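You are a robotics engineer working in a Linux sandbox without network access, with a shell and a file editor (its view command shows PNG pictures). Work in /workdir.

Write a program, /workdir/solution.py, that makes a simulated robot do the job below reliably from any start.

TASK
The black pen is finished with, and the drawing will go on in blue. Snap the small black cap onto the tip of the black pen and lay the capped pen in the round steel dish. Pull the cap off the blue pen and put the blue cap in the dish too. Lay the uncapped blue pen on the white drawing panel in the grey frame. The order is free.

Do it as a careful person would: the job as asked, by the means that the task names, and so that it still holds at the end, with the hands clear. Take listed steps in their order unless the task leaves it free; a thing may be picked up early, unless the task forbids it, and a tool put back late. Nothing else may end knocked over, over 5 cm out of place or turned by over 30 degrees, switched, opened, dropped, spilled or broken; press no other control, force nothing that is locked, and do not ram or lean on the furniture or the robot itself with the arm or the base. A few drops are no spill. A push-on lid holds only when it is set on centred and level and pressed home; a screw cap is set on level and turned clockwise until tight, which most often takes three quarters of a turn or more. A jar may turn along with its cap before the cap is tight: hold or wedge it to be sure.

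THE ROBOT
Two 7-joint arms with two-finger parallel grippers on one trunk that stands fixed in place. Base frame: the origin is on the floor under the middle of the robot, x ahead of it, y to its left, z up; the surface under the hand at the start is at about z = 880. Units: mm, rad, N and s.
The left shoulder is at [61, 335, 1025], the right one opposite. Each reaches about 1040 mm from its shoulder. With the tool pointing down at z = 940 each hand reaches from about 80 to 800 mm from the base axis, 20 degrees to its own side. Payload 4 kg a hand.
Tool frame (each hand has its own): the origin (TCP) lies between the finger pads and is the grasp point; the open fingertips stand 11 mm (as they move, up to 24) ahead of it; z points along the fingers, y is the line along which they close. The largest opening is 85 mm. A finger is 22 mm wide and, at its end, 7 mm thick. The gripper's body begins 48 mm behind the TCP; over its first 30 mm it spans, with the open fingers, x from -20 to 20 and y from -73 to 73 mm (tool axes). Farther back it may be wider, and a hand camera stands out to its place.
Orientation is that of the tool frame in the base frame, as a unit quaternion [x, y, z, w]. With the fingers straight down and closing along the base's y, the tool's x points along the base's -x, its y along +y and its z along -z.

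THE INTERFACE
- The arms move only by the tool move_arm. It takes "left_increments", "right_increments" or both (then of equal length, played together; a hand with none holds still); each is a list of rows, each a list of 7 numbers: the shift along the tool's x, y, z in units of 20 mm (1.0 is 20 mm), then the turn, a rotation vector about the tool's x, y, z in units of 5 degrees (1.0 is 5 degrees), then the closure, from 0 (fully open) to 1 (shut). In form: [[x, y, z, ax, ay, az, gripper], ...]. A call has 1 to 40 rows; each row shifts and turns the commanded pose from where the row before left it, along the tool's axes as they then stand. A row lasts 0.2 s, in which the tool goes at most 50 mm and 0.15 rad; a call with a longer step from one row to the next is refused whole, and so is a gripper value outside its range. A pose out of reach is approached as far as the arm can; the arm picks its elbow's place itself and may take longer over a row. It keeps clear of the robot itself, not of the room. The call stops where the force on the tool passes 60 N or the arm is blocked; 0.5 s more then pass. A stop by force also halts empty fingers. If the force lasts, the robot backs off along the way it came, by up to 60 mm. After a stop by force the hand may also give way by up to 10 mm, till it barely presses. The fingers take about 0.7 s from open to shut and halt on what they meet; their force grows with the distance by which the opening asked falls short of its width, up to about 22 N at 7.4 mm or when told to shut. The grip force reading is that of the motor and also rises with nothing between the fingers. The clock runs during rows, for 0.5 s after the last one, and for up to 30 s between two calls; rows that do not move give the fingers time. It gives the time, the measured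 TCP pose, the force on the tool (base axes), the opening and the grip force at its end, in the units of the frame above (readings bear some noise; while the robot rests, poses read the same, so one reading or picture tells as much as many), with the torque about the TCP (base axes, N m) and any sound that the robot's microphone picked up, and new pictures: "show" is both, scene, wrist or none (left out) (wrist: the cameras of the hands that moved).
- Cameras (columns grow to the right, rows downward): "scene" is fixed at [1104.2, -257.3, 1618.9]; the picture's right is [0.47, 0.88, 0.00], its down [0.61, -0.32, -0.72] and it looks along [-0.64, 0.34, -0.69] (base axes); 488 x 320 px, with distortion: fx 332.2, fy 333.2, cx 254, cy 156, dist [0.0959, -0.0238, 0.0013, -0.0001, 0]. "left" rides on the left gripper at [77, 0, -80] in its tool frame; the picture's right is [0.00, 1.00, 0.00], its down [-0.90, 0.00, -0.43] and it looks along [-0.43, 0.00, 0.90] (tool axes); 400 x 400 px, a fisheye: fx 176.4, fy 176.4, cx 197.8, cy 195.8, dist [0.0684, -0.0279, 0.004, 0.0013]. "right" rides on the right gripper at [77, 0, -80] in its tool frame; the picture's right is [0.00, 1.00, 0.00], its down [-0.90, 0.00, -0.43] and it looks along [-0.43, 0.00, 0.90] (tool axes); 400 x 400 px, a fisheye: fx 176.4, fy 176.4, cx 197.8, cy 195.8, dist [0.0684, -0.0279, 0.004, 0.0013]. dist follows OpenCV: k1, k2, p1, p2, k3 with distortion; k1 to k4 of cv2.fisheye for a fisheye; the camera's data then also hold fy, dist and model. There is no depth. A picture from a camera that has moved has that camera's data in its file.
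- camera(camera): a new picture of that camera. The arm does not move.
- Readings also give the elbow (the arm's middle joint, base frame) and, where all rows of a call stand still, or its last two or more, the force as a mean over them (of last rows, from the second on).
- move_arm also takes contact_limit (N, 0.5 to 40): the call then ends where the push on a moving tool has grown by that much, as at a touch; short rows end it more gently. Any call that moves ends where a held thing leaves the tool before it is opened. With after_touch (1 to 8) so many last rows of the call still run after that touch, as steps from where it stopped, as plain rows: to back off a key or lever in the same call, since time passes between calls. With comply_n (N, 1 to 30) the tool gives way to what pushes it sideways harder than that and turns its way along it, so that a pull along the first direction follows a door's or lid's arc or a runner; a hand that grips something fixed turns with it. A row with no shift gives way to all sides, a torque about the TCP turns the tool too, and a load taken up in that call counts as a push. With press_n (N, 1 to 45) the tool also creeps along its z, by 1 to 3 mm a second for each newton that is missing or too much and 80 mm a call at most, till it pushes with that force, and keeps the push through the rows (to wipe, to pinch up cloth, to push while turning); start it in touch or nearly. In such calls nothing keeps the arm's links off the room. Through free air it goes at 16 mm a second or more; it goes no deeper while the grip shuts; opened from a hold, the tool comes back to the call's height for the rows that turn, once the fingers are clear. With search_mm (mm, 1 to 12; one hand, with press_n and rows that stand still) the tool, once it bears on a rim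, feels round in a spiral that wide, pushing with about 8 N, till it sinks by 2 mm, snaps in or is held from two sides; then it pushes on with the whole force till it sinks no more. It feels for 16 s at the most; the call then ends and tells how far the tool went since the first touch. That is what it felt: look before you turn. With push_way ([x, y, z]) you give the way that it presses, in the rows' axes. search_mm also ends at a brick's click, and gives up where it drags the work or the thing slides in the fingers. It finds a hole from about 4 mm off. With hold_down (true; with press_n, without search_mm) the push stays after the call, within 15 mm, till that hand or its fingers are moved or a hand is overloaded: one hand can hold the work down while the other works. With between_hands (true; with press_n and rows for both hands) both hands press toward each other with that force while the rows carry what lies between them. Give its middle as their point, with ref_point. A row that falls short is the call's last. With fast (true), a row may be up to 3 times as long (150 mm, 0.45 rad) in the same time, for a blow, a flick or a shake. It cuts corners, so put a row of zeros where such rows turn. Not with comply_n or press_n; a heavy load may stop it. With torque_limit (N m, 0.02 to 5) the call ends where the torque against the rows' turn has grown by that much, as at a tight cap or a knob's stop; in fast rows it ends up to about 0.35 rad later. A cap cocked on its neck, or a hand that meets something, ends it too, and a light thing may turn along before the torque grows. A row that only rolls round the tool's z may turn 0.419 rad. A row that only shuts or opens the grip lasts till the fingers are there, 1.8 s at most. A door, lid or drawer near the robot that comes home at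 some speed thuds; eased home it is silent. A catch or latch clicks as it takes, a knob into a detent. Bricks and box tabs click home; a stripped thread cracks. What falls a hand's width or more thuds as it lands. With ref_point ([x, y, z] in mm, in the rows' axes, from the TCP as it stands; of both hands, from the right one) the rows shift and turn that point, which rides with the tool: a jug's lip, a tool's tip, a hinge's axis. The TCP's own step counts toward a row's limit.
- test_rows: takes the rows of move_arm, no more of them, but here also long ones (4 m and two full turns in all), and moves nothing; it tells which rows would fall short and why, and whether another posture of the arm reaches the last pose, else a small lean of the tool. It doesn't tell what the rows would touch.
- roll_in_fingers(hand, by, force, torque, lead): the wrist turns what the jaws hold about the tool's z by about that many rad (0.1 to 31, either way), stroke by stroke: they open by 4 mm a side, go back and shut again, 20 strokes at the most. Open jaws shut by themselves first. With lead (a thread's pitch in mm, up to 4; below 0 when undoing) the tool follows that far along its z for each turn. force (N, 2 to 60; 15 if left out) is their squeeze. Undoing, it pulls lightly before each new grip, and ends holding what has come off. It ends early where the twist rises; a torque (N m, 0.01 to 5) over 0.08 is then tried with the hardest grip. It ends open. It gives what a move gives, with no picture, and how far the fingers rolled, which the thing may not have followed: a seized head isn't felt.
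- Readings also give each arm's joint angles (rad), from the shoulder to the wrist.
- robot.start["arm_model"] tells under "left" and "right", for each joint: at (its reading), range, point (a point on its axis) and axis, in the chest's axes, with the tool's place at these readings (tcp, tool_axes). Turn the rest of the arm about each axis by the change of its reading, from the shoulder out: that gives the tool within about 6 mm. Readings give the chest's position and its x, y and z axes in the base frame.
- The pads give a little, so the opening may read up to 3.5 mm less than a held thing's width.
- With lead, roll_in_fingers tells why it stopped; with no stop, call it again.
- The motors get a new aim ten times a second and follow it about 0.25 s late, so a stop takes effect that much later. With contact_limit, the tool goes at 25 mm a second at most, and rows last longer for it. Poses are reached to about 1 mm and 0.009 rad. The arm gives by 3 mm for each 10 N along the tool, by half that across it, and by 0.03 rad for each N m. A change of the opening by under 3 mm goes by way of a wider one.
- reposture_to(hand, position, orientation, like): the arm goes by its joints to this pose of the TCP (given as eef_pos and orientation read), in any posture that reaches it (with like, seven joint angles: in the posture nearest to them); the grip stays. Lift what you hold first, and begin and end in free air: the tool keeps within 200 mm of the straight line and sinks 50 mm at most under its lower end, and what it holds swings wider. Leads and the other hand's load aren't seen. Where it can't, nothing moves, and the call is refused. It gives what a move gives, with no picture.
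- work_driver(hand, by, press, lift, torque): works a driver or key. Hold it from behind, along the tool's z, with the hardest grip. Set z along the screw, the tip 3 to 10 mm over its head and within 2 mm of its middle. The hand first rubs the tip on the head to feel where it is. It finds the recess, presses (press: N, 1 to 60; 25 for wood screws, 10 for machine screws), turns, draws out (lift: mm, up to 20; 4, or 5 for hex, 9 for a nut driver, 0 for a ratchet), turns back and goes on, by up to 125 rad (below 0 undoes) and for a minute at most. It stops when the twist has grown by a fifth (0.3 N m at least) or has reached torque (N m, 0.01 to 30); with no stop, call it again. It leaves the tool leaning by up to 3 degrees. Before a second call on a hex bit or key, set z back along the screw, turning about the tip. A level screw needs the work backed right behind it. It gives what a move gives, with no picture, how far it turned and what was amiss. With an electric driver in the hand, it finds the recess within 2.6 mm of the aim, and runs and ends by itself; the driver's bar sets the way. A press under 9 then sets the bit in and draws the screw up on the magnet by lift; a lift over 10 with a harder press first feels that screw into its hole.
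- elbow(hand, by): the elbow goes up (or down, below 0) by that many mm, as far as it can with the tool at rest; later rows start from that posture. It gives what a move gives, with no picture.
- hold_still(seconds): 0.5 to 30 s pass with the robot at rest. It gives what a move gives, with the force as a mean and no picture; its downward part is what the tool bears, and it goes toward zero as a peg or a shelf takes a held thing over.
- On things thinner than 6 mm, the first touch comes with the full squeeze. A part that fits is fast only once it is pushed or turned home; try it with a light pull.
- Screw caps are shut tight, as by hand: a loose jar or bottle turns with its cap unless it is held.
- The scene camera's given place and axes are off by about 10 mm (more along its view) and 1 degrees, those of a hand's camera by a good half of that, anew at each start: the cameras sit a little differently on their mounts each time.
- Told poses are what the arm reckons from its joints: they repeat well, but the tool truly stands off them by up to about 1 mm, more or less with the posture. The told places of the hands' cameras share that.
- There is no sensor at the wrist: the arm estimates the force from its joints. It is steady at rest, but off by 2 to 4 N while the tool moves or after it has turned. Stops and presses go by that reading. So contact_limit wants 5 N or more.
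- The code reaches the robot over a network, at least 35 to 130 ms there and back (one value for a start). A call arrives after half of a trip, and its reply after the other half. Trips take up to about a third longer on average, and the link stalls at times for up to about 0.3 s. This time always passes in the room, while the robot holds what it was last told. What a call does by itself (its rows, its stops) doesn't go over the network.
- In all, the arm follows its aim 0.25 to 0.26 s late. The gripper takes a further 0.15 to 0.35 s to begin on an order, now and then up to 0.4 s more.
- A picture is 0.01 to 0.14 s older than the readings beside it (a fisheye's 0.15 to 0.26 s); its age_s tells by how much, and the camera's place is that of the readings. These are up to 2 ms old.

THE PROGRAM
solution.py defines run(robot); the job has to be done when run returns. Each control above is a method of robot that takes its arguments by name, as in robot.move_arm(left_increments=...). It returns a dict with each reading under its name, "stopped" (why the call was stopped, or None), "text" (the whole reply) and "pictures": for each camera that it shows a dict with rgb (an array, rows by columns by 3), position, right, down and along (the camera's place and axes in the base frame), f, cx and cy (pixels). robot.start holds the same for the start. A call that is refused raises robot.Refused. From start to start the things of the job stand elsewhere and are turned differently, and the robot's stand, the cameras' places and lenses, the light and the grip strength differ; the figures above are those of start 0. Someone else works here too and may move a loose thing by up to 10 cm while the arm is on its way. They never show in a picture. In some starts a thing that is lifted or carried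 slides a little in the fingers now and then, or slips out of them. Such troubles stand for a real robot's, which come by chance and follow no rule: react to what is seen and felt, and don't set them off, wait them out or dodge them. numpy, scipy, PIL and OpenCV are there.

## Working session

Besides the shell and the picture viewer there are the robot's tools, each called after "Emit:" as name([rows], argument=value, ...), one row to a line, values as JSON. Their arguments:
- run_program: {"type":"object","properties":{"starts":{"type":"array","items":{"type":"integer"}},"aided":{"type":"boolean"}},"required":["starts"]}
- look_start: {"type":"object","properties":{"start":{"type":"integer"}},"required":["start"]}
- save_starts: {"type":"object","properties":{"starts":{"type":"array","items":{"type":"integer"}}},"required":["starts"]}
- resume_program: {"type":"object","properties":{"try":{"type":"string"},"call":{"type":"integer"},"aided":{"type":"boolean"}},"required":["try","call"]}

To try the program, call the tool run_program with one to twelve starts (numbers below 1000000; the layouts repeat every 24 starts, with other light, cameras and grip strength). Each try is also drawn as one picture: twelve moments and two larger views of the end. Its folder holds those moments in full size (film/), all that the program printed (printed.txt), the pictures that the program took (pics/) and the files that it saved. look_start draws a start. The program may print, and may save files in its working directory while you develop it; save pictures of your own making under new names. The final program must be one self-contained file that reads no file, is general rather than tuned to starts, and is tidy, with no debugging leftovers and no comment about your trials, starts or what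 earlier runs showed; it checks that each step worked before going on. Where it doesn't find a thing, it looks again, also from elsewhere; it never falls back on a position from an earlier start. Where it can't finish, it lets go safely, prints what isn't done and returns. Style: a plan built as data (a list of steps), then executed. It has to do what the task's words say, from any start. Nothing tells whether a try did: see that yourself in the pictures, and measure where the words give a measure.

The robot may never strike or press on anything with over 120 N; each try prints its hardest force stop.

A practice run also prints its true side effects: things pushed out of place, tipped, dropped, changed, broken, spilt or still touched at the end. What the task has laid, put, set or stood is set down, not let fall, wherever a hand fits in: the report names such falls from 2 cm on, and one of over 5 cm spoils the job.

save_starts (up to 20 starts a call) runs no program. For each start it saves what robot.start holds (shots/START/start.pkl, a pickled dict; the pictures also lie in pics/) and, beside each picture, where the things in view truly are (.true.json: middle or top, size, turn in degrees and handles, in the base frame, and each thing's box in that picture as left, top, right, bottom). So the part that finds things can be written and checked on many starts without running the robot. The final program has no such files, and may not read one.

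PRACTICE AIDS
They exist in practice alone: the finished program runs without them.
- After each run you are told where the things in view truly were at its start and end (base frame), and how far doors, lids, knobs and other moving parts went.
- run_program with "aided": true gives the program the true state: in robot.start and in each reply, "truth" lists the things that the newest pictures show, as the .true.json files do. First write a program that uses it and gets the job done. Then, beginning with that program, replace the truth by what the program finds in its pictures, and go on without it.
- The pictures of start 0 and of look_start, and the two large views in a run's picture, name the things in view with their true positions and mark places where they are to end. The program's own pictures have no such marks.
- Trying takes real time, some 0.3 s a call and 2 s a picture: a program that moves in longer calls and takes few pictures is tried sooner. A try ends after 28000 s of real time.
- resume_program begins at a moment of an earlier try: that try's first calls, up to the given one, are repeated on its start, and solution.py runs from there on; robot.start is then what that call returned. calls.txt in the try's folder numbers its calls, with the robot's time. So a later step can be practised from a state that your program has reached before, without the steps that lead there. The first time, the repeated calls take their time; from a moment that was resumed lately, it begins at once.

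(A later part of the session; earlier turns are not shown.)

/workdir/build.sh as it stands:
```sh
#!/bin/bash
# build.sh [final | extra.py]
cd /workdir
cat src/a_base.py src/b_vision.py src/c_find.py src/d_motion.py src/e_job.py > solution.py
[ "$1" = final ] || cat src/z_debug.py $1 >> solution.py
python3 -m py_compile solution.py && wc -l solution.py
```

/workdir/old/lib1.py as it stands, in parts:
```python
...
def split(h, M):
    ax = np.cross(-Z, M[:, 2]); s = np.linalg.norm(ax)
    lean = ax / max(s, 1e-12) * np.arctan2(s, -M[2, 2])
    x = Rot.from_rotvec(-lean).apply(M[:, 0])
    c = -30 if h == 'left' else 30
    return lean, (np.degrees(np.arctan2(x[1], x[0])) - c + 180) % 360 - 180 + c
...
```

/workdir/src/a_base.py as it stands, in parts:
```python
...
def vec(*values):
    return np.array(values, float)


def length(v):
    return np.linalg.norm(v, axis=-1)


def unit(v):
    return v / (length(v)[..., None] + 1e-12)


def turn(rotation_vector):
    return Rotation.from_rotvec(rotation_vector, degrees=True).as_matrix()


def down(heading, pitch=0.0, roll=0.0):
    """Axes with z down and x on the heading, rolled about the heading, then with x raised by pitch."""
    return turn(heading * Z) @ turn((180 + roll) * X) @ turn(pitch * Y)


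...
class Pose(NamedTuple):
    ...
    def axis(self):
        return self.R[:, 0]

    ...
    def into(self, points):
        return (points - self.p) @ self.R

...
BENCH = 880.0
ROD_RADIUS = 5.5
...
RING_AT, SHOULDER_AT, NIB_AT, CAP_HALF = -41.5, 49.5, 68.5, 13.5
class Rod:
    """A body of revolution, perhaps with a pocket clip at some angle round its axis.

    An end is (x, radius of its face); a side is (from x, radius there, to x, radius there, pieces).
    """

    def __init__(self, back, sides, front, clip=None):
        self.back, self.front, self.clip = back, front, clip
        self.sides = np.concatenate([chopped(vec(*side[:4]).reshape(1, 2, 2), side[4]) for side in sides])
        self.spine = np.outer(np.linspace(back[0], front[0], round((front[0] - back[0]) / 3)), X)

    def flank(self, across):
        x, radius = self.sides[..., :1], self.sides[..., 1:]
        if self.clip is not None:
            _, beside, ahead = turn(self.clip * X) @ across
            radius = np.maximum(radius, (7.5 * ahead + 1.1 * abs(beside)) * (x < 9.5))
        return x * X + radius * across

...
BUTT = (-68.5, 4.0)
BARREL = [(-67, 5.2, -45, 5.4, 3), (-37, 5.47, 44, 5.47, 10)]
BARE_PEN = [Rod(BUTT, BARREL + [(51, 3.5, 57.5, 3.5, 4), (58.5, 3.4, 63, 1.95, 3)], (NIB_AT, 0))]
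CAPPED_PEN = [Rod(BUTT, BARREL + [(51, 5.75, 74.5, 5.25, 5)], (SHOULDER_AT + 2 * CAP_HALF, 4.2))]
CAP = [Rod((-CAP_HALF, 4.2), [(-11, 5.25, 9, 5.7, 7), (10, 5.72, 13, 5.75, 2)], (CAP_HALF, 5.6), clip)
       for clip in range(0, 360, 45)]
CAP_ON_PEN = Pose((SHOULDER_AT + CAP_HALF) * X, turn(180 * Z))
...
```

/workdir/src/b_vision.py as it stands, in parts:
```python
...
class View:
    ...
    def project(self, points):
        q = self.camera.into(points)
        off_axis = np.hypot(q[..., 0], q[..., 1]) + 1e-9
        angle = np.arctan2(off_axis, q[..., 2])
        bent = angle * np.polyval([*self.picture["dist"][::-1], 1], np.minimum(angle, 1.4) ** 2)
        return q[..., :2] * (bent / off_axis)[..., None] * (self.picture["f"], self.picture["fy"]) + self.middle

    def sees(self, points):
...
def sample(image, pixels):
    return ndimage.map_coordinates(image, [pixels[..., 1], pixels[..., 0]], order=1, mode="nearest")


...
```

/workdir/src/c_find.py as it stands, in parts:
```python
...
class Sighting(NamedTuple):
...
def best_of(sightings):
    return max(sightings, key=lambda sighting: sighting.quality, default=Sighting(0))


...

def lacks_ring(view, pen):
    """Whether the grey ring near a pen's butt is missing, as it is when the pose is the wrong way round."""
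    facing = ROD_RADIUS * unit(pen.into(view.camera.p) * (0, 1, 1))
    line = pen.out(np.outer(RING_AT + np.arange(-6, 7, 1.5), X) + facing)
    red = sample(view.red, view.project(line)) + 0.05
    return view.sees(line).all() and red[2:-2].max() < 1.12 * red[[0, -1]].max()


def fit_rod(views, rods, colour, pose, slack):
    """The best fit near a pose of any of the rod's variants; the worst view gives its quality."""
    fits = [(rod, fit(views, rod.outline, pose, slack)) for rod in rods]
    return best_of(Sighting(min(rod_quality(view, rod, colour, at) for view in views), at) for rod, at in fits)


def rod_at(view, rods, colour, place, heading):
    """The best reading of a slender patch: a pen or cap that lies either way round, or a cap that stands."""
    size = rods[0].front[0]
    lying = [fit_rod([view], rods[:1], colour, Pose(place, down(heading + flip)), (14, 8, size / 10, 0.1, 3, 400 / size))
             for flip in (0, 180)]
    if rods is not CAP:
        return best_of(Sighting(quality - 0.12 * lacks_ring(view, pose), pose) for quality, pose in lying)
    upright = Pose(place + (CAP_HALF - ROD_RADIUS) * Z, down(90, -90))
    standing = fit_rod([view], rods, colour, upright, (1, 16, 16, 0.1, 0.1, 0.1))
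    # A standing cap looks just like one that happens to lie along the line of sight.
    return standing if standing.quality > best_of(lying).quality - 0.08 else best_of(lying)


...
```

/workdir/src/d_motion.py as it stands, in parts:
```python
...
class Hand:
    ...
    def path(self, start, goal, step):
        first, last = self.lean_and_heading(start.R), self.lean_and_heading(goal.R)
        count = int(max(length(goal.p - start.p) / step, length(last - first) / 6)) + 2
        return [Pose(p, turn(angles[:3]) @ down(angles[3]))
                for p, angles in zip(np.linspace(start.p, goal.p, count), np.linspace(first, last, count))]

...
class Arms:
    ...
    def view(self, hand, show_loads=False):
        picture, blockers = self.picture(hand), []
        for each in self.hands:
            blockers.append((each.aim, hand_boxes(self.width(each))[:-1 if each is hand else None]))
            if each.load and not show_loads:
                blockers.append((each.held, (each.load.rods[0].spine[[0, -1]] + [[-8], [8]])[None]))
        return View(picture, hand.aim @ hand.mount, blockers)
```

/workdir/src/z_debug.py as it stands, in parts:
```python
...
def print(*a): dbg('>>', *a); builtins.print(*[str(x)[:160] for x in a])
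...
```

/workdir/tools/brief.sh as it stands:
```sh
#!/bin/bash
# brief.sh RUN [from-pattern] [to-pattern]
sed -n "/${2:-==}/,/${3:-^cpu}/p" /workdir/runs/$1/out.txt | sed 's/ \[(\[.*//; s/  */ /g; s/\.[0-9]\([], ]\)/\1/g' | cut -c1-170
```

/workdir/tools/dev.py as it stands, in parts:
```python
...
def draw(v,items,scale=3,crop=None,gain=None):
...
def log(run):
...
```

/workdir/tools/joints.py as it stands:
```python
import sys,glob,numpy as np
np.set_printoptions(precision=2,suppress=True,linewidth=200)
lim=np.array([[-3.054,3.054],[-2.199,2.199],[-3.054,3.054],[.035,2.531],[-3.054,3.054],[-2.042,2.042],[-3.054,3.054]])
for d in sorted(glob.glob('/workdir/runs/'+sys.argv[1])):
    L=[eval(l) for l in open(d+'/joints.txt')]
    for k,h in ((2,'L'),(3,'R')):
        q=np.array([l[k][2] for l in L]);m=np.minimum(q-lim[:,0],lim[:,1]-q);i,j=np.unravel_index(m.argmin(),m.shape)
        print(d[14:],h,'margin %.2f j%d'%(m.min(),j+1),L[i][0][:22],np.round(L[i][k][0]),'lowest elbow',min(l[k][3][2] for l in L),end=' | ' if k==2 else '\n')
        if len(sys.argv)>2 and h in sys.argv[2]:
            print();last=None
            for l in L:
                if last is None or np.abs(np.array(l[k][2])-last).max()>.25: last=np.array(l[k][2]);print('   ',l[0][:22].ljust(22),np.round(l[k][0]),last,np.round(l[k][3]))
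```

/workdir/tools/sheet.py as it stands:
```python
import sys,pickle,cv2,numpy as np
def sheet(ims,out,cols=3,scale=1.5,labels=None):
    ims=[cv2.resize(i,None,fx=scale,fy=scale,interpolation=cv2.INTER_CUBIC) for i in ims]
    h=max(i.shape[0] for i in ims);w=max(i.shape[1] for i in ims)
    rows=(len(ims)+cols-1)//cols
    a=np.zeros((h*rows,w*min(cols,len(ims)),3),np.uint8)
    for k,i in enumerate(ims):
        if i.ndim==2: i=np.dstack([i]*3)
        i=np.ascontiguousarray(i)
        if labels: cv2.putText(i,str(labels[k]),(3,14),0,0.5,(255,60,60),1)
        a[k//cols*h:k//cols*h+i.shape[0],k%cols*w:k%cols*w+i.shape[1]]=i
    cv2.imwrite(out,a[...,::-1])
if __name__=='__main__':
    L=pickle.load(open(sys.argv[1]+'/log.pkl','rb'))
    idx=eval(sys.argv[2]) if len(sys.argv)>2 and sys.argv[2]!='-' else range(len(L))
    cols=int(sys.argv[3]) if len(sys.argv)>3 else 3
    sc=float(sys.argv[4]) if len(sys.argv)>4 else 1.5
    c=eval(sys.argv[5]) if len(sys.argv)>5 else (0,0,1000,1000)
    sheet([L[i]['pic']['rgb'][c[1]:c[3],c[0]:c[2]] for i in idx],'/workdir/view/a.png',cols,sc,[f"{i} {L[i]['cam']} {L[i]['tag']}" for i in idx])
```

Emit:
run_program(starts=[9,13], aided=true)

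```text
start 9: the program ran to its end; ended at 244 s after 175 calls; force stops 0; side effects: none; picture: runs/018_start9/film.png
truly, at the start (base frame, mm): pen middle [558.0, 50.0, 885.0], turned -90.0 degrees; steel parts dish middle [558.0, 267.0, 901.0], turned 78.0 degrees; pen middle [558.0, -200.0, 886.0], turned -90.0 degrees; white drawing panel top [798.0, 124.0, 885.0], turned -90.0 degrees; pen cap middle [500.0, -81.0, 893.0], turned -90.0 degrees; pen cap middle [621.0, -201.0, 885.0], turned -90.0 degrees; wavy front clamp lever middle [690.0, 315.0, 894.0], turned to -0.0 degrees (shut 0.0, open 90.0); wavy contour stand middle [719.0, 346.0, 1019.0], turned -135.0 degrees; wavy rear clamp lever middle [740.0, 365.0, 894.0], turned to -0.0 degrees (shut 0.0, open 90.0); pen cap middle [730.0, -423.0, 893.0], turned -70.0 degrees
truly, at the end (base frame, mm): pen middle [558.0, 284.0, 916.0], turned 168.0 degrees; steel parts dish middle [558.0, 267.0, 901.0], turned 78.0 degrees; pen middle [800.0, 86.0, 890.0], turned -58.0 degrees; white drawing panel top [798.0, 124.0, 885.0], turned -90.0 degrees; pen cap middle [524.0, 272.0, 899.0], turned -90.0 degrees; pen cap middle [558.0, 223.0, 902.0], turned 175.0 degrees; wavy front clamp lever middle [690.0, 315.0, 894.0], turned to -0.0 degrees (shut 0.0, open 90.0); wavy contour stand middle [719.0, 346.0, 1019.0], turned -135.0 degrees; wavy rear clamp lever middle [740.0, 365.0, 894.0], turned to -0.0 degrees (shut 0.0, open 90.0); pen cap middle [730.0, -423.0, 893.0], turned -70.0 degrees
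truly, parts that move: wavy front clamp lever turns from 0 (shut) to 90 (open) degrees: -0 at the start, -0 to -0 on the way, -0 at the end; wavy rear clamp lever turns from 0 (shut) to 90 (open) degrees: -0 at the start, -0 to -0 on the way, -0 at the end; spiral front clamp lever turns from 0 (shut) to 90 (open) degrees: -0 at the start, -0 to -0 on the way, -0 at the end; spiral rear clamp lever turns from 0 (shut) to 90 (open) degrees: -0 at the start, -0 to -0 on the way, -0 at the end
lay the black pen in the dish: the black pen did not touch down at the height expected
The job is done.

start 13: the program ran to its end; ended at 224 s after 164 calls; force stops 0; side effects: none; picture: runs/018_start13/film.png
truly, at the start (base frame, mm): pen middle [509.0, 49.0, 885.0], turned -90.0 degrees; steel parts dish middle [487.0, 305.0, 901.0], turned -140.0 degrees; pen middle [508.0, -200.0, 886.0], turned -90.0 degrees; white drawing panel top [748.0, 124.0, 885.0], turned -90.0 degrees; pen cap middle [450.0, -81.0, 893.0], turned -90.0 degrees; wavy front clamp lever middle [641.0, 315.0, 894.0], turned to -0.0 degrees (shut 0.0, open 90.0); wavy contour stand middle [669.0, 346.0, 1019.0], turned -135.0 degrees; pen cap middle [571.0, -201.0, 885.0], turned -90.0 degrees; wavy rear clamp lever middle [691.0, 365.0, 894.0], turned to -0.0 degrees (shut 0.0, open 90.0); spiral front clamp lever middle [741.0, 365.0, 894.0], turned to -0.0 degrees (shut 0.0, open 90.0); spiral contour stand middle [769.0, 396.0, 1029.0], turned -135.0 degrees; drawing frame middle [750.0, 125.0, 883.0], turned -90.0 degrees; white drawing panel middle [748.0, 117.0, 884.0], turned -90.0 degrees; pen middle [759.0, 217.0, 894.0], turned 107.0 degrees
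truly, at the end (base frame, mm): pen middle [487.0, 319.0, 915.0], turned 167.0 degrees; steel parts dish middle [487.0, 305.0, 901.0], turned -140.0 degrees; pen middle [750.0, 87.0, 891.0], turned -56.0 degrees; white drawing panel top [748.0, 124.0, 885.0], turned -90.0 degrees; pen cap middle [486.0, 258.0, 902.0], turned 179.0 degrees; pen cap middle [452.0, 307.0, 899.0], turned -90.0 degrees; wavy front clamp lever middle [641.0, 315.0, 894.0], turned to -0.0 degrees (shut 0.0, open 90.0); wavy contour stand middle [669.0, 346.0, 1019.0], turned -135.0 degrees; wavy rear clamp lever middle [691.0, 365.0, 894.0], turned to -0.0 degrees (shut 0.0, open 90.0); pen cap middle [680.0, -423.0, 893.0], turned -70.0 degrees; white drawing panel middle [748.0, 117.0, 884.0], turned -90.0 degrees; drawing frame middle [750.0, 125.0, 883.0], turned -90.0 degrees; spiral front clamp lever middle [741.0, 365.0, 894.0], turned to -0.0 degrees (shut 0.0, open 90.0); ruler middle [622.0, -528.0, 882.0], turned -88.0 degrees; spiral contour stand middle [769.0, 396.0, 1029.0], turned -135.0 degrees
truly, parts that move: wavy front clamp lever turns from 0 (shut) to 90 (open) degrees: -0 at the start, -0 to -0 on the way, -0 at the end; wavy rear clamp lever turns from 0 (shut) to 90 (open) degrees: -0 at the start, -0 to -0 on the way, -0 at the end; spiral front clamp lever turns from 0 (shut) to 90 (open) degrees: -0 at the start, -0 to -0 on the way, -0 at the end; spiral rear clamp lever turns from 0 (shut) to 90 (open) degrees: -0 at the start, -0 to -0 on the way, -0 at the end
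The job is done.
```

```bash
cd /workdir && python3 tools/joints.py '018*' R
```

```text
018_start13 L margin 0.35 j4 pull the cap off the b [419.  32. 949.] lowest elbow 1298.1 | 018_start13 R margin 0.24 j4 pick up the blue pen [ 502. -200.  906.] lowest elbow 1273.0

    calibrate the left cam [ 359. -111. 1152.] [ 0.61  0.14 -0.03  1.37  0.    1.63  2.51] [ 110. -302. 1442.]
    calibrate the right ca [ 400. -110. 1090.] [ 0.79  0.16  0.22  1.54  0.01  1.37 -0.58] [ 114. -284. 1440.]
    look over the bench    [ 601.  -60. 1029.] [ 0.59  0.35  0.17  1.67 -0.1   0.52  0.05] [ 184. -254. 1420.]
    pick up the black cap  [449. -71. 971.] [0.77 0.6  0.03 1.33 0.24 1.46 0.77] [ 235. -169. 1372.]
    pick up the black pen  [ 410. -231.  942.] [ 0.57  0.26  0.37  1.94 -0.11  0.97 -0.14] [ 156. -275. 1431.]
    snap the black cap ont [ 439. -247.  940.] [-0.46  0.92 -0.04  1.67 -0.84  1.67  1.89] [ 356. -484. 1281.]
    pick up the blue pen   [ 502. -201.  957.] [ 1.3   0.27  1.03  2.22 -0.1   0.2  -0.28] [  99. -220. 1429.]
    pick up the blue pen   [ 502. -200.  906.] [ 1.01  0.35  0.7   2.29 -0.18  0.   -0.22] [ 146. -207. 1418.]
    pull the cap off the b [ 502. -200.  952.] [ 1.25  0.27  0.98  2.23 -0.12  0.18 -0.25] [ 104. -222. 1429.]
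    pull the cap off the b [ 448. -172.  951.] [ 0.03  0.82  0.13  1.36 -0.65  1.77  1.55] [ 368. -325. 1311.]
    lay the blue pen on th [629.  15. 948.] [ 0.81  0.59  0.45  1.6  -0.7   0.46  0.63] [ 229. -161. 1371.]
    lay the blue pen on th [745.  82. 942.] [ 0.75  0.91  0.53  1.02 -0.68  0.73  0.44] [ 309. -107. 1281.]
    check that all lies in [ 410.   36. 1031.] [ 1.26  0.56  0.82  1.28 -0.41  1.46 -0.49] [ 137. -114. 1378.]
    check that all lies in [738.  80. 980.] [ 0.74  0.86  0.52  1.   -0.64  0.8   0.43] [ 301. -119. 1298.]
    withdraw the left hand [ 411.  -61. 1030.] [ 1.21  0.4   0.83  1.52 -0.3   1.35 -0.35] [ 126. -175. 1410.]
    withdraw the right han [ 381. -222. 1080.] [ 1.16  0.07  0.92  1.7  -0.07  1.4  -0.22] [  82. -301. 1444.]
018_start9 L margin 0.44 j4 pull the cap off the b [467.  33. 946.] lowest elbow 1330.9 | 018_start9 R margin 0.34 j6 pull the cap off the b [ 495. -172.  950.] lowest elbow 1162.9

    calibrate the left cam [ 418. -192. 1087.] [-0.47  0.38 -1.21  1.51  0.36  1.5   2.4 ] [ 190. -407. 1418.]
    calibrate the right ca [ 400. -110. 1089.] [ 0.17  0.21 -0.55  1.52  0.16  1.38 -0.73] [ 144. -322. 1437.]
    look over the bench    [ 600.  -59. 1030.] [ 0.1   0.4  -0.52  1.66  0.48  0.57 -0.43] [ 222. -319. 1413.]
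    pick up the black cap  [501. -72. 971.] [ 0.38  0.78 -0.66  1.14  0.65  1.65  0.57] [ 335. -227. 1326.]
    pick up the black pen  [ 411. -232.  942.] [-0.09  0.29 -0.45  1.92  0.16  0.97 -0.43] [ 177. -346. 1429.]
    snap the black cap ont [ 485. -287.  940.] [-0.9   1.22 -0.89  1.41 -0.33  1.46  1.3 ] [ 298. -643. 1176.]
    pick up the blue pen   [ 552. -200.  964.] [ 0.73  0.27  0.43  2.06  0.34  0.27 -0.66] [ 149. -257. 1430.]
    pull the cap off the b [ 495. -173.  952.] [-0.29  1.01 -0.6   1.12 -0.26  1.7   1.14] [ 397. -439. 1252.]
    lay the blue pen on th [678.  18. 948.] [ 0.48  0.66 -0.03  1.42 -0.03  0.46  0.08] [ 292. -216. 1356.]
    lay the blue pen on th [795.  83. 942.] [ 0.49  1.02 -0.02  0.71 -0.03  0.81  0.07] [ 378. -166. 1246.]
    check that all lies in [ 410.    4. 1031.] [ 0.82  0.43  0.1   1.35 -0.04  1.36 -0.73] [ 185. -204. 1406.]
    check that all lies in [789.  79. 981.] [ 0.46  0.97 -0.07  0.69 -0.02  0.88  0.14] [ 374. -181. 1262.]
    withdraw the left hand [ 410.  -60. 1029.] [ 0.73  0.34  0.1   1.5  -0.03  1.3  -0.63] [ 167. -242. 1422.]
    withdraw the right han [ 380. -220. 1080.] [ 0.5   0.06  0.19  1.69 -0.01  1.39 -0.31] [  87. -321. 1445.]
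```

```bash
cd /workdir && tools/brief.sh 018_start9 '== lay the black' '== pick up the blue'; python3 - <<'E'
L=[eval(l) for l in open('/workdir/runs/018_start9/joints.txt')]
for l in L:
    if 'lay the black' in l[0]: print(l[1],l[2][0],l[2][4])
E
cat > extra.py <<'E'
def run(robot):
    r=robot.start
    def sh(r): builtins.print(r['time'],r['right_eef_pos'],r['right_orientation'],r['right_joint angles'],r['right_elbow'],r['text'][-200:] if 0 else '')
    sh(r)
    for k in range(2):
        r=robot.elbow(hand='right',by=300);sh(r)
    builtins.print([k for k in r if 'left' not in k and 'right_' not in k])
    r=robot.elbow(hand='left',by=300);sh(r)
    builtins.print({k:r[k] for k in r if 'left_' not in k and 'right_' not in k and k not in ('text','pictures')})
E
./build.sh extra.py
```

```text
== lay the black pen in the dish t106 call 74
 view 13 left [556 294 954] call 78
 find_dish 0.74 [558 266 892] h0 t0.0
 view 14 left [556 294 954] call 80
 fit_rod 0.80 [557 295 936] h-89 t0.3
 fit_rod 0.85 [556 296. 941] h-90 t5.0
 grasp left [-1 0. 13] h0 t-5 change [-1 0. -4] [0. 5 0. ]
 t118 ([558, 276, 938], [-0, -0, 1], 10.9) ([483, -284, 936], [-1, -0, -1], 35.2) TOUCH 
>> lay the black pen in the dish: the black pen did not touch down at the height expected
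== lay the black pen in the dish t121 call 86
 view 15 left [558 290 955] call 89
 find_dish 0.72 [558 266 892] h0 t0.0
 view 16 left [558 290 955] call 91
 fit_rod 0.84 [558 292 942] h-90 t5.7
 fit_rod 0.83 [558 292 943] h-90 t6.5
 grasp left [-1 0. 13] h0 t-5 change [ 0. 0. -0] [0. 0 0. ]
 t131 ([558, 277, 933], [1, 1, 0], 10.9) ([483, -284, 936], [-1, 0, 0], 35.2) TOUCH 
 t134 ([558, 277, 933], [0, 0, -0], 25.0) ([483, -284, 936], [-2, 0, -0], 35.2) 
 view 17 left [ 558 276 1003] call 101
 fit_rod 0.79 [558 283 919] h-90 t-9.5
== pick up the blue pen t137 call 101
106.9 [467.5, -141.2, 951.5] [2.3, 0.5, -2.1]
110.7 [557.3, 294.0, 954.7] [0.2, -0.1, -1.3]
111.9 [556.9, 294.1, 954.8] [1.1, -0.2, -1.4]
113.3 [556.9, 294.1, 954.8] [1.3, 0.0, -1.3]
114.5 [556.6, 294.2, 958.8] [0.0, 0.3, -2.9]
115.9 [558.9, 277.6, 958.4] [1.1, -0.3, -2.2]
116.7 [558.4, 276.7, 943.0] [0.5, 0.3, -2.4]
118.3 [558.9, 276.6, 938.7] [-0.3, -0.3, 1.5]
119.5 [559.0, 276.8, 938.7] [-0.2, -0.9, 1.0]
120.8 [558.5, 276.9, 968.2] [-0.4, -1.3, 0.6]
122.2 [558.1, 290.4, 955.7] [-0.8, -0.8, 1.0]
123.4 [558.3, 290.7, 955.4] [0.2, -0.5, 1.0]
124.8 [558.3, 290.7, 955.5] [-0.6, -0.9, 0.6]
126.1 [558.1, 291.0, 959.1] [0.4, -0.7, 1.0]
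127.5 [558.4, 276.7, 958.5] [-0.9, -0.8, -0.4]
128.3 [558.9, 276.5, 944.1] [-0.1, -0.9, 0.0]
130.7 [558.8, 277.5, 933.3] [1.4, 1.2, 0.0]
131.9 [558.3, 277.0, 933.3] [1.0, -0.1, 0.5]
132.7 [558.3, 277.1, 933.3] [0.5, 0.1, 0.4]
133.9 [558.3, 277.1, 933.4] [0.2, 0.7, -0.2]
136.1 [558.4, 276.4, 1003.9] [1.1, 0.0, 1.0]
137.3 [558.3, 276.4, 1003.9] [0.1, -0.4, 0.3]
1172 solution.py
```

Emit:
resume_program(try="016_start9", call=103)

```text
start 9: the program ran to its end; ended at 145 s after 3 calls; force stops 0; side effects: none; picture: runs/019_start9/film.png
truly, at the start (base frame, mm): pen middle [558.0, 50.0, 885.0], turned -90.0 degrees; steel parts dish middle [558.0, 267.0, 901.0], turned 78.0 degrees; pen middle [558.0, -200.0, 886.0], turned -90.0 degrees; white drawing panel top [798.0, 124.0, 885.0], turned -90.0 degrees; pen cap middle [500.0, -81.0, 893.0], turned -90.0 degrees; pen cap middle [621.0, -201.0, 885.0], turned -90.0 degrees; wavy front clamp lever middle [690.0, 315.0, 894.0], turned to -0.0 degrees (shut 0.0, open 90.0); wavy contour stand middle [719.0, 346.0, 1019.0], turned -135.0 degrees; wavy rear clamp lever middle [740.0, 365.0, 894.0], turned to -0.0 degrees (shut 0.0, open 90.0); pen cap middle [730.0, -423.0, 893.0], turned -70.0 degrees
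truly, at the end (base frame, mm): pen middle [558.0, 282.0, 916.0], turned 168.0 degrees; steel parts dish middle [558.0, 267.0, 901.0], turned 78.0 degrees; pen middle [558.0, -200.0, 886.0], turned -90.0 degrees; white drawing panel top [798.0, 124.0, 885.0], turned -90.0 degrees; pen cap middle [621.0, -201.0, 885.0], turned -90.0 degrees; pen cap middle [558.0, 221.0, 902.0], turned -180.0 degrees; wavy front clamp lever middle [690.0, 315.0, 894.0], turned to -0.0 degrees (shut 0.0, open 90.0); wavy contour stand middle [719.0, 346.0, 1019.0], turned -135.0 degrees; wavy rear clamp lever middle [740.0, 365.0, 894.0], turned to -0.0 degrees (shut 0.0, open 90.0); spiral front clamp lever middle [790.0, 365.0, 894.0], turned to -0.0 degrees (shut 0.0, open 90.0); spiral contour stand middle [819.0, 396.0, 1029.0], turned -135.0 degrees; pen cap middle [730.0, -423.0, 893.0], turned -70.0 degrees; pen middle [809.0, 217.0, 894.0], turned 107.0 degrees; drawing frame middle [800.0, 125.0, 883.0], turned -90.0 degrees; white drawing panel middle [798.0, 118.0, 884.0], turned -90.0 degrees; spiral rear clamp lever middle [840.0, 415.0, 894.0], turned to -0.0 degrees (shut 0.0, open 90.0)
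truly, parts that move: wavy front clamp lever turns from 0 (shut) to 90 (open) degrees: -0 at the start, -0 to -0 on the way, -0 at the end; wavy rear clamp lever turns from 0 (shut) to 90 (open) degrees: -0 at the start, -0 to -0 on the way, -0 at the end; spiral front clamp lever turns from 0 (shut) to 90 (open) degrees: -0 at the start, -0 to -0 on the way, -0 at the end; emergency stop slides from 0 (shut) to 8 (open) mm: 0 at the start, 0 to 0 on the way, 0 at the end; pen drawer slides from 0 (shut) to 400 (open) mm: 0 at the start, 0 to 0 on the way, 0 at the end; spiral rear clamp lever turns from 0 (shut) to 90 (open) degrees: -0 at the start, -0 to -0 on the way, -0 at the end
141.6 [555.1, -205.7, 962.4] [0.078, 0.952, 0.025, -0.295] [0.044, 1.058, -0.375, 0.606, 0.061, 2.058, 2.665] [424.9, -320.0, 1234.0] 
143.0 [555.0, -205.7, 962.5] [0.078, 0.952, 0.026, -0.294] [0.052, 1.051, -0.337, 0.609, 0.035, 2.054, 2.679] [424.2, -316.8, 1235.9] 
143.9 [554.9, -205.7, 962.4] [0.078, 0.952, 0.026, -0.294] [0.052, 1.051, -0.337, 0.609, 0.035, 2.054, 2.679] [423.9, -317.1, 1234.9] 
['stopped', 'text', 'time', 'right hand out of reach, approached as far as the arm can', 'chest position', 'chest axes', 'pictures']
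145.1 [555.1, -205.7, 962.3] [0.078, 0.952, 0.025, -0.295] [0.052, 1.052, -0.335, 0.606, 0.035, 2.056, 2.679] [423.9, -316.1, 1234.9] 
{'stopped': None, 'time': 145.1, 'left hand out of reach, approached as far as the arm can': 'row 1', 'chest position': [0.2, 0.0, 1024.9], 'chest axes': [[1.0, 0.0, 0.0], [0.0, 1.0, 0.0], [0.0, 0.0, 1.0]]}
```

```bash
cd /workdir && python3 - <<'E'
p='src/a_base.py';s=open(p).read()
s=s.replace('''    """A body of revolution, perhaps with a pocket clip at some angle round its axis.

    An end is (x, radius of its face); a side is (from x, radius there, to x, radius there, pieces).
    """''','''    """A body of revolution, perhaps with a pocket clip.

    An end is (x, radius of its face); a side is (from x, radius there, to x, radius there, pieces);
    a clip is (x of its middle, angle round the axis).
    """''')
s=s.replace('''        if self.clip is not None:
            _, beside, ahead = turn(self.clip * X) @ across
            radius = np.maximum(radius, (7.5 * ahead + 1.1 * abs(beside)) * (x < 9.5))''','''        if self.clip:
            _, beside, ahead = turn(self.clip[1] * X) @ across
            radius = np.maximum(radius, (7.5 * ahead + 1.1 * abs(beside)) * (abs(x - self.clip[0]) < 10.5))''')
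s=s.replace('''CAPPED_PEN = [Rod(BUTT, BARREL + [(51, 5.75, 74.5, 5.25, 5)], (SHOULDER_AT + 2 * CAP_HALF, 4.2))]
CAP = [Rod((-CAP_HALF, 4.2), [(-11, 5.25, 9, 5.7, 7), (10, 5.72, 13, 5.75, 2)], (CAP_HALF, 5.6), clip)
       for clip in range(0, 360, 45)]''','''CAPPED_PEN = [Rod(BUTT, BARREL + [(54, 5.7, 74, 5.25, 5)], (SHOULDER_AT + 2 * CAP_HALF, 4.2), (64, angle))
              for angle in range(0, 360, 45)]
CAP = [Rod((-CAP_HALF, 4.2), [(-11, 5.25, 9, 5.7, 7), (10, 5.72, 13, 5.75, 2)], (CAP_HALF, 5.6), (-1, angle))
       for angle in range(0, 360, 45)]''')
open(p,'w').write(s)
E
cat > /tmp/t.py <<'E'
exec(open('/workdir/tools/dev.py').read())
import os
def ring(view,pen):
    facing = ROD_RADIUS * unit(pen.into(view.camera.p) * (0, 1, 1))
    line = pen.out(np.outer(RING_AT + np.arange(-6, 7, 1.5), X) + facing)
    red = sample(view.red, view.project(line)) + 0.05
    return red[2:-2].max() / red[[0, -1]].max() if view.sees(line).all() else np.nan
out=[];ims=[]
for d in sorted(glob.glob('runs/01[3-8]*')):
    for v in log(os.path.basename(d)):
        if not ('look' in v.step or 'pick up' in v.step): continue
        for t in v.l['truth'] or []:
            if t['name']=='pen' and t['size'][0]<20 and abs(t['tilt']-90)<3 and t['centre'][2]<889 and t['centre'][1]<-100 and abs(t['yaw']+90)<3:
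                p=Pose(vec(*t['centre']),down(t['yaw']+90))
                if length((p.p-v.camera.p)[:2])>1.3*(v.camera.p[2]-BENCH) or v.sees(p.out(BARE_PEN[0].spine)).mean()<.6: continue
                a,b=[fit_rod([v],CAPPED_PEN[:1],'blue',Pose(p.p+4*X,down(f)),(14,8,7.6,.1,3,5)) for f in (0,180)]
                out.append((a.quality,b.quality,ring(v,a.pose),ring(v,b.pose)))
                if out[-1][3]>1.08 or out[-1][2]<1.25: print(d,v.n,np.array(out[-1]));ims.append(draw(v,[(CAPPED_PEN[0].outline,a.pose)],3,(70,120)))
out=np.array(out);print(len(out));print(np.nanpercentile(np.c_[out[:,0]-out[:,1],out[:,2:]],[0,2,10,50,90,98,100],axis=0).T, np.isnan(out).sum(0))
sheet(ims[:7],'view/a.png',7,1)
E
python3 /tmp/t.py
```

```text
runs/013_start4 0 [0.93 0.92 1.32 1.09]
runs/014_start21 17 [0.89 0.9  1.79 1.22]
runs/014_start4 0 [0.93 0.93 1.32 1.12]
runs/015_start41 0 [0.91 0.91 1.34 1.12]
runs/015_start46 7 [0.93 0.92 1.57 1.17]
runs/015_start46 9 [0.91 0.9  1.58 1.14]
runs/016_start2 8 [0.95 0.93 1.44 1.31]
runs/016_start9 0 [0.92 0.93 1.51 1.32]
runs/017_start13 4 [0.92 0.92 1.56 1.13]
runs/018_start9 0 [0.91 0.93 1.45 1.31]
119
[[-0.19 -0.05 -0.01  0.01  0.03  0.04  0.05]
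 [ 1.26  1.29  1.34  1.62  1.72  1.81  1.93]
 [ 0.87  0.89  0.91  0.95  1.05  1.28  1.32]] [0 0 2 1]
```

View /workdir/view/a.png

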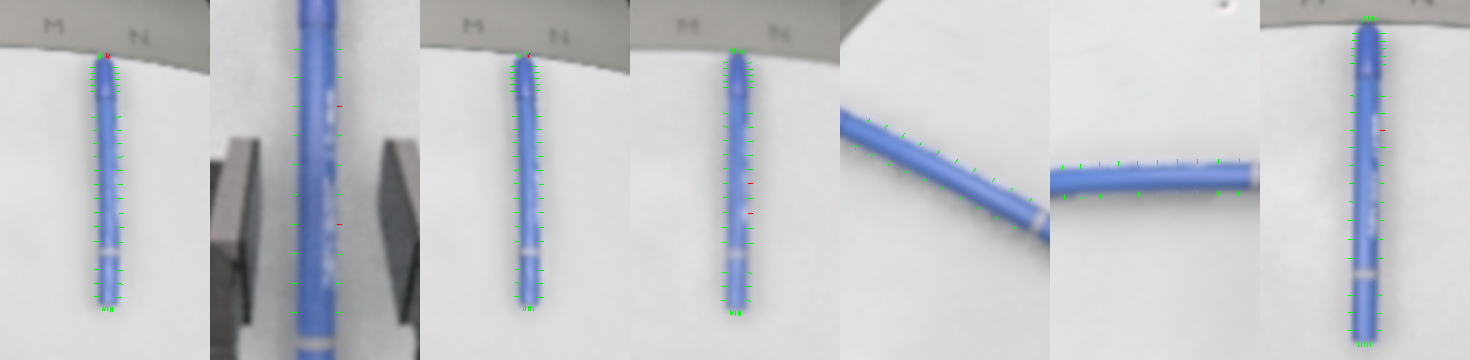

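```bash
cd /workdir && python3 - <<'E'
p='src/c_find.py';s=open(p).read()
old=s[s.index("def lacks_ring"):s.index("def fit_rod")]
new='''def ring_contrast(view, pen):
    """How much brighter than the barrel a pen is, all across, where the grey ring near its butt should be."""
    round_about = ROD_RADIUS * turn(np.outer((-30, 0, 30), X)) @ unit(pen.into(view.camera.p) * (0, 1, 1))
    lines = pen.out(np.outer(RING_AT + np.arange(-6, 7, 1.5), X)[:, None] + round_about)
    red = sample(view.red, view.project(lines)) + 0.05
    return min(red[2:-2].max(0) / red[[0, -1]].max(0)) - 1 if view.sees(lines).all() else 0.1


'''
s=s.replace(old,new)
s=s.replace("return best_of(Sighting(quality - 0.12 * lacks_ring(view, pose), pose) for quality, pose in lying)",
"""return best_of(Sighting(quality * np.interp(ring_contrast(view, pose), (0, 0.2), (0.75, 1)), pose)
                       for quality, pose in lying)""")
open(p,'w').write(s)
E
cat > /tmp/t.py <<'E'
exec(open('/workdir/tools/dev.py').read())
import os
out={'blue':[],'black':[]}
for d in sorted(glob.glob('runs/01[3-8]*')):
    for v in log(os.path.basename(d)):
        if not ('look' in v.step or 'pick up' in v.step): continue
        for t in v.l['truth'] or []:
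            if t['name']=='pen' and t['size'][0]<20 and abs(t['tilt']-90)<3 and t['centre'][2]<889 and abs(t['yaw']+90)<3:
                col,rods=('blue',CAPPED_PEN) if t['centre'][1]<-100 else ('black',BARE_PEN)
                p=Pose(vec(*t['centre']),down(t['yaw']+90))
                if length((p.p-v.camera.p)[:2])>1.3*(v.camera.p[2]-BENCH) or v.sees(p.out(BARE_PEN[0].spine)).mean()<.6: continue
                a,b=[fit_rod([v],rods[:1],col,Pose(p.p+2*X,down(f)),(14,8,7.6,.1,3,5)) for f in (0,180)]
                out[col].append((a.quality,a.quality-b.quality,ring_contrast(v,a.pose),ring_contrast(v,b.pose)))
for k,o in out.items(): print(k,len(o));print(np.percentile(o,[0,2,10,50,90,98,100],axis=0).T)
E
python3 /tmp/t.py
```

```text
blue 119
[[ 0.47  0.57  0.88  0.92  0.96  0.97  0.97]
 [-0.18 -0.05 -0.01  0.01  0.03  0.04  0.05]
 [ 0.1   0.25  0.31  0.61  0.71  0.74  0.75]
 [-0.13 -0.12 -0.09 -0.06 -0.    0.03  0.1 ]]
black 144
[[ 0.76  0.83  0.89  0.94  0.99  0.99  0.99]
 [ 0.11  0.14  0.18  0.25  0.37  0.41  0.45]
 [ 0.1   0.26  0.33  0.46  0.63  0.78  0.84]
 [-0.5  -0.48 -0.4  -0.21 -0.01  0.1   0.1 ]]
```

```bash
cd /workdir && cat > /tmp/t.py <<'E'
exec(open('/workdir/tools/dev.py').read())
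import os
rng=np.random.default_rng(0);out={}
for d in sorted(glob.glob('runs/01[4-8]*'))[int(sys.argv[1])::2]:
    for v in log(os.path.basename(d)):
        if len(v.blockers)>2 or not v.held: continue
        for h,(n,p) in v.l['held'].items():
            own=h==v.cam
            if own!=(not('snap' in v.step or 'pull' in v.step)): continue
            if 'pull' in v.step and len(v.held)>1: continue
            rods=CAP if 'cap' in n else CAPPED_PEN if v.step in('lay the black pen in the dish','pick up the blue pen','pull the cap off the blue pen') else BARE_PEN
            if ('016_start9' in d or '016_start5' in d) and 'pick' in v.step or '018_start9' in d and v.n==16: continue
            col=n.split()[0];p=Pose(*p)
            row=[]
            for pert in (np.zeros(3),rng.uniform(-1,1,3)*(5 if rods is CAP else 12,3,20)):
                q=p@Pose(vec(pert[0],0,pert[1]),turn(pert[2]*Y))
                a,b=[fit_rod([v],rods,col,q,sl) for sl in [(12,1.2,3,.1,3,1),(25,1.2,10,.1,30,1)]]
                e=lambda s:length(s.pose.out(rods[0].spine[[0,-1]])-p.out(rods[0].spine[[0,-1]])).max()
                row+=[a.quality,b.quality,e(a),e(b)]
            out.setdefault((v.step,n),[]).append(row)
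pickle.dump(out,open(f'/tmp/o{sys.argv[1]}.pkl','wb'))
E
time (OMP_NUM_THREADS=1 python3 /tmp/t.py 0 & OMP_NUM_THREADS=1 python3 /tmp/t.py 1; wait)
cat > /tmp/u.py <<'E'
import pickle,numpy as np
np.set_printoptions(precision=2,suppress=True,linewidth=200)
A,B=[pickle.load(open(f'/tmp/o{k}.pkl','rb')) for k in (0,1)]
for k in A:
    a=np.array(A[k]+B.get(k,[]));print(k,len(a))
    print('  still: snug q',np.percentile(a[:,0],[0,50]),'gain max %.2f'%(a[:,1]-a[:,0]).max(),'err snug',np.percentile(a[:,2],[50,100]),'loose',np.percentile(a[:,3],[50,100]))
    ch=np.where(a[:,5]>a[:,4]+.05,a[:,7],a[:,6])
    print('  slid: loose q',np.percentile(a[:,5],[0,10,50]),'err loose',np.percentile(a[:,7],[50,80,100]),'chosen',np.percentile(ch,[50,80,100]))
E
python3 /tmp/u.py
```

```text
('pick up the black pen', 'black pen') 24
  still: snug q [0.91 0.95] gain max 0.01 err snug [1.37 1.92] loose [1.68 3.27]
  slid: loose q [0.59 0.91 0.95] err loose [ 1.75  2.13 30.05] chosen [ 1.84  2.28 29.87]
('snap the black cap onto the black pen', 'black pen') 53
  still: snug q [0.7 0.9] gain max 0.03 err snug [1.15 3.33] loose [1.17 6.06]
  slid: loose q [0.55 0.74 0.9 ] err loose [ 1.25  1.9  30.73] chosen [ 1.25  1.91 30.73]
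('snap the black cap onto the black pen', 'black cap') 53
  still: snug q [0.74 0.91] gain max 0.14 err snug [0.62 2.86] loose [0.78 4.03]
  slid: loose q [0.63 0.79 0.9 ] err loose [0.81 1.56 4.2 ] chosen [0.83 1.75 4.2 ]
('lay the black pen in the dish', 'black pen') 26
  still: snug q [0.83 0.92] gain max 0.06 err snug [1.76 3.18] loose [2.05 4.25]
  slid: loose q [0.83 0.9  0.92] err loose [1.98 2.88 3.28] chosen [ 2.1   3.06 18.57]
('pick up the blue pen', 'blue pen') 25
  still: snug q [0.89 0.95] gain max 0.04 err snug [0.93 2.02] loose [ 5.  10.5]
  slid: loose q [0.8  0.88 0.94] err loose [ 5.27  9.47 22.77] chosen [ 6.45 13.42 22.46]
('pull the cap off the blue pen', 'blue pen') 27
  still: snug q [0.95 0.96] gain max 0.00 err snug [1.12 2.5 ] loose [1.14 2.54]
  slid: loose q [0.95 0.95 0.96] err loose [1.13 1.94 2.54] chosen [1.01 1.98 2.54]
('lay the blue pen on the drawing panel', 'blue pen') 26
  still: snug q [0.84 0.96] gain max 0.05 err snug [1.12 3.48] loose [ 3.07 35.14]
  slid: loose q [0.6  0.84 0.94] err loose [ 5.32  8.06 50.39] chosen [ 6.09 13.25 48.69]
real	3m19.881s
user	6m13.527s
sys	0m1.167s
```

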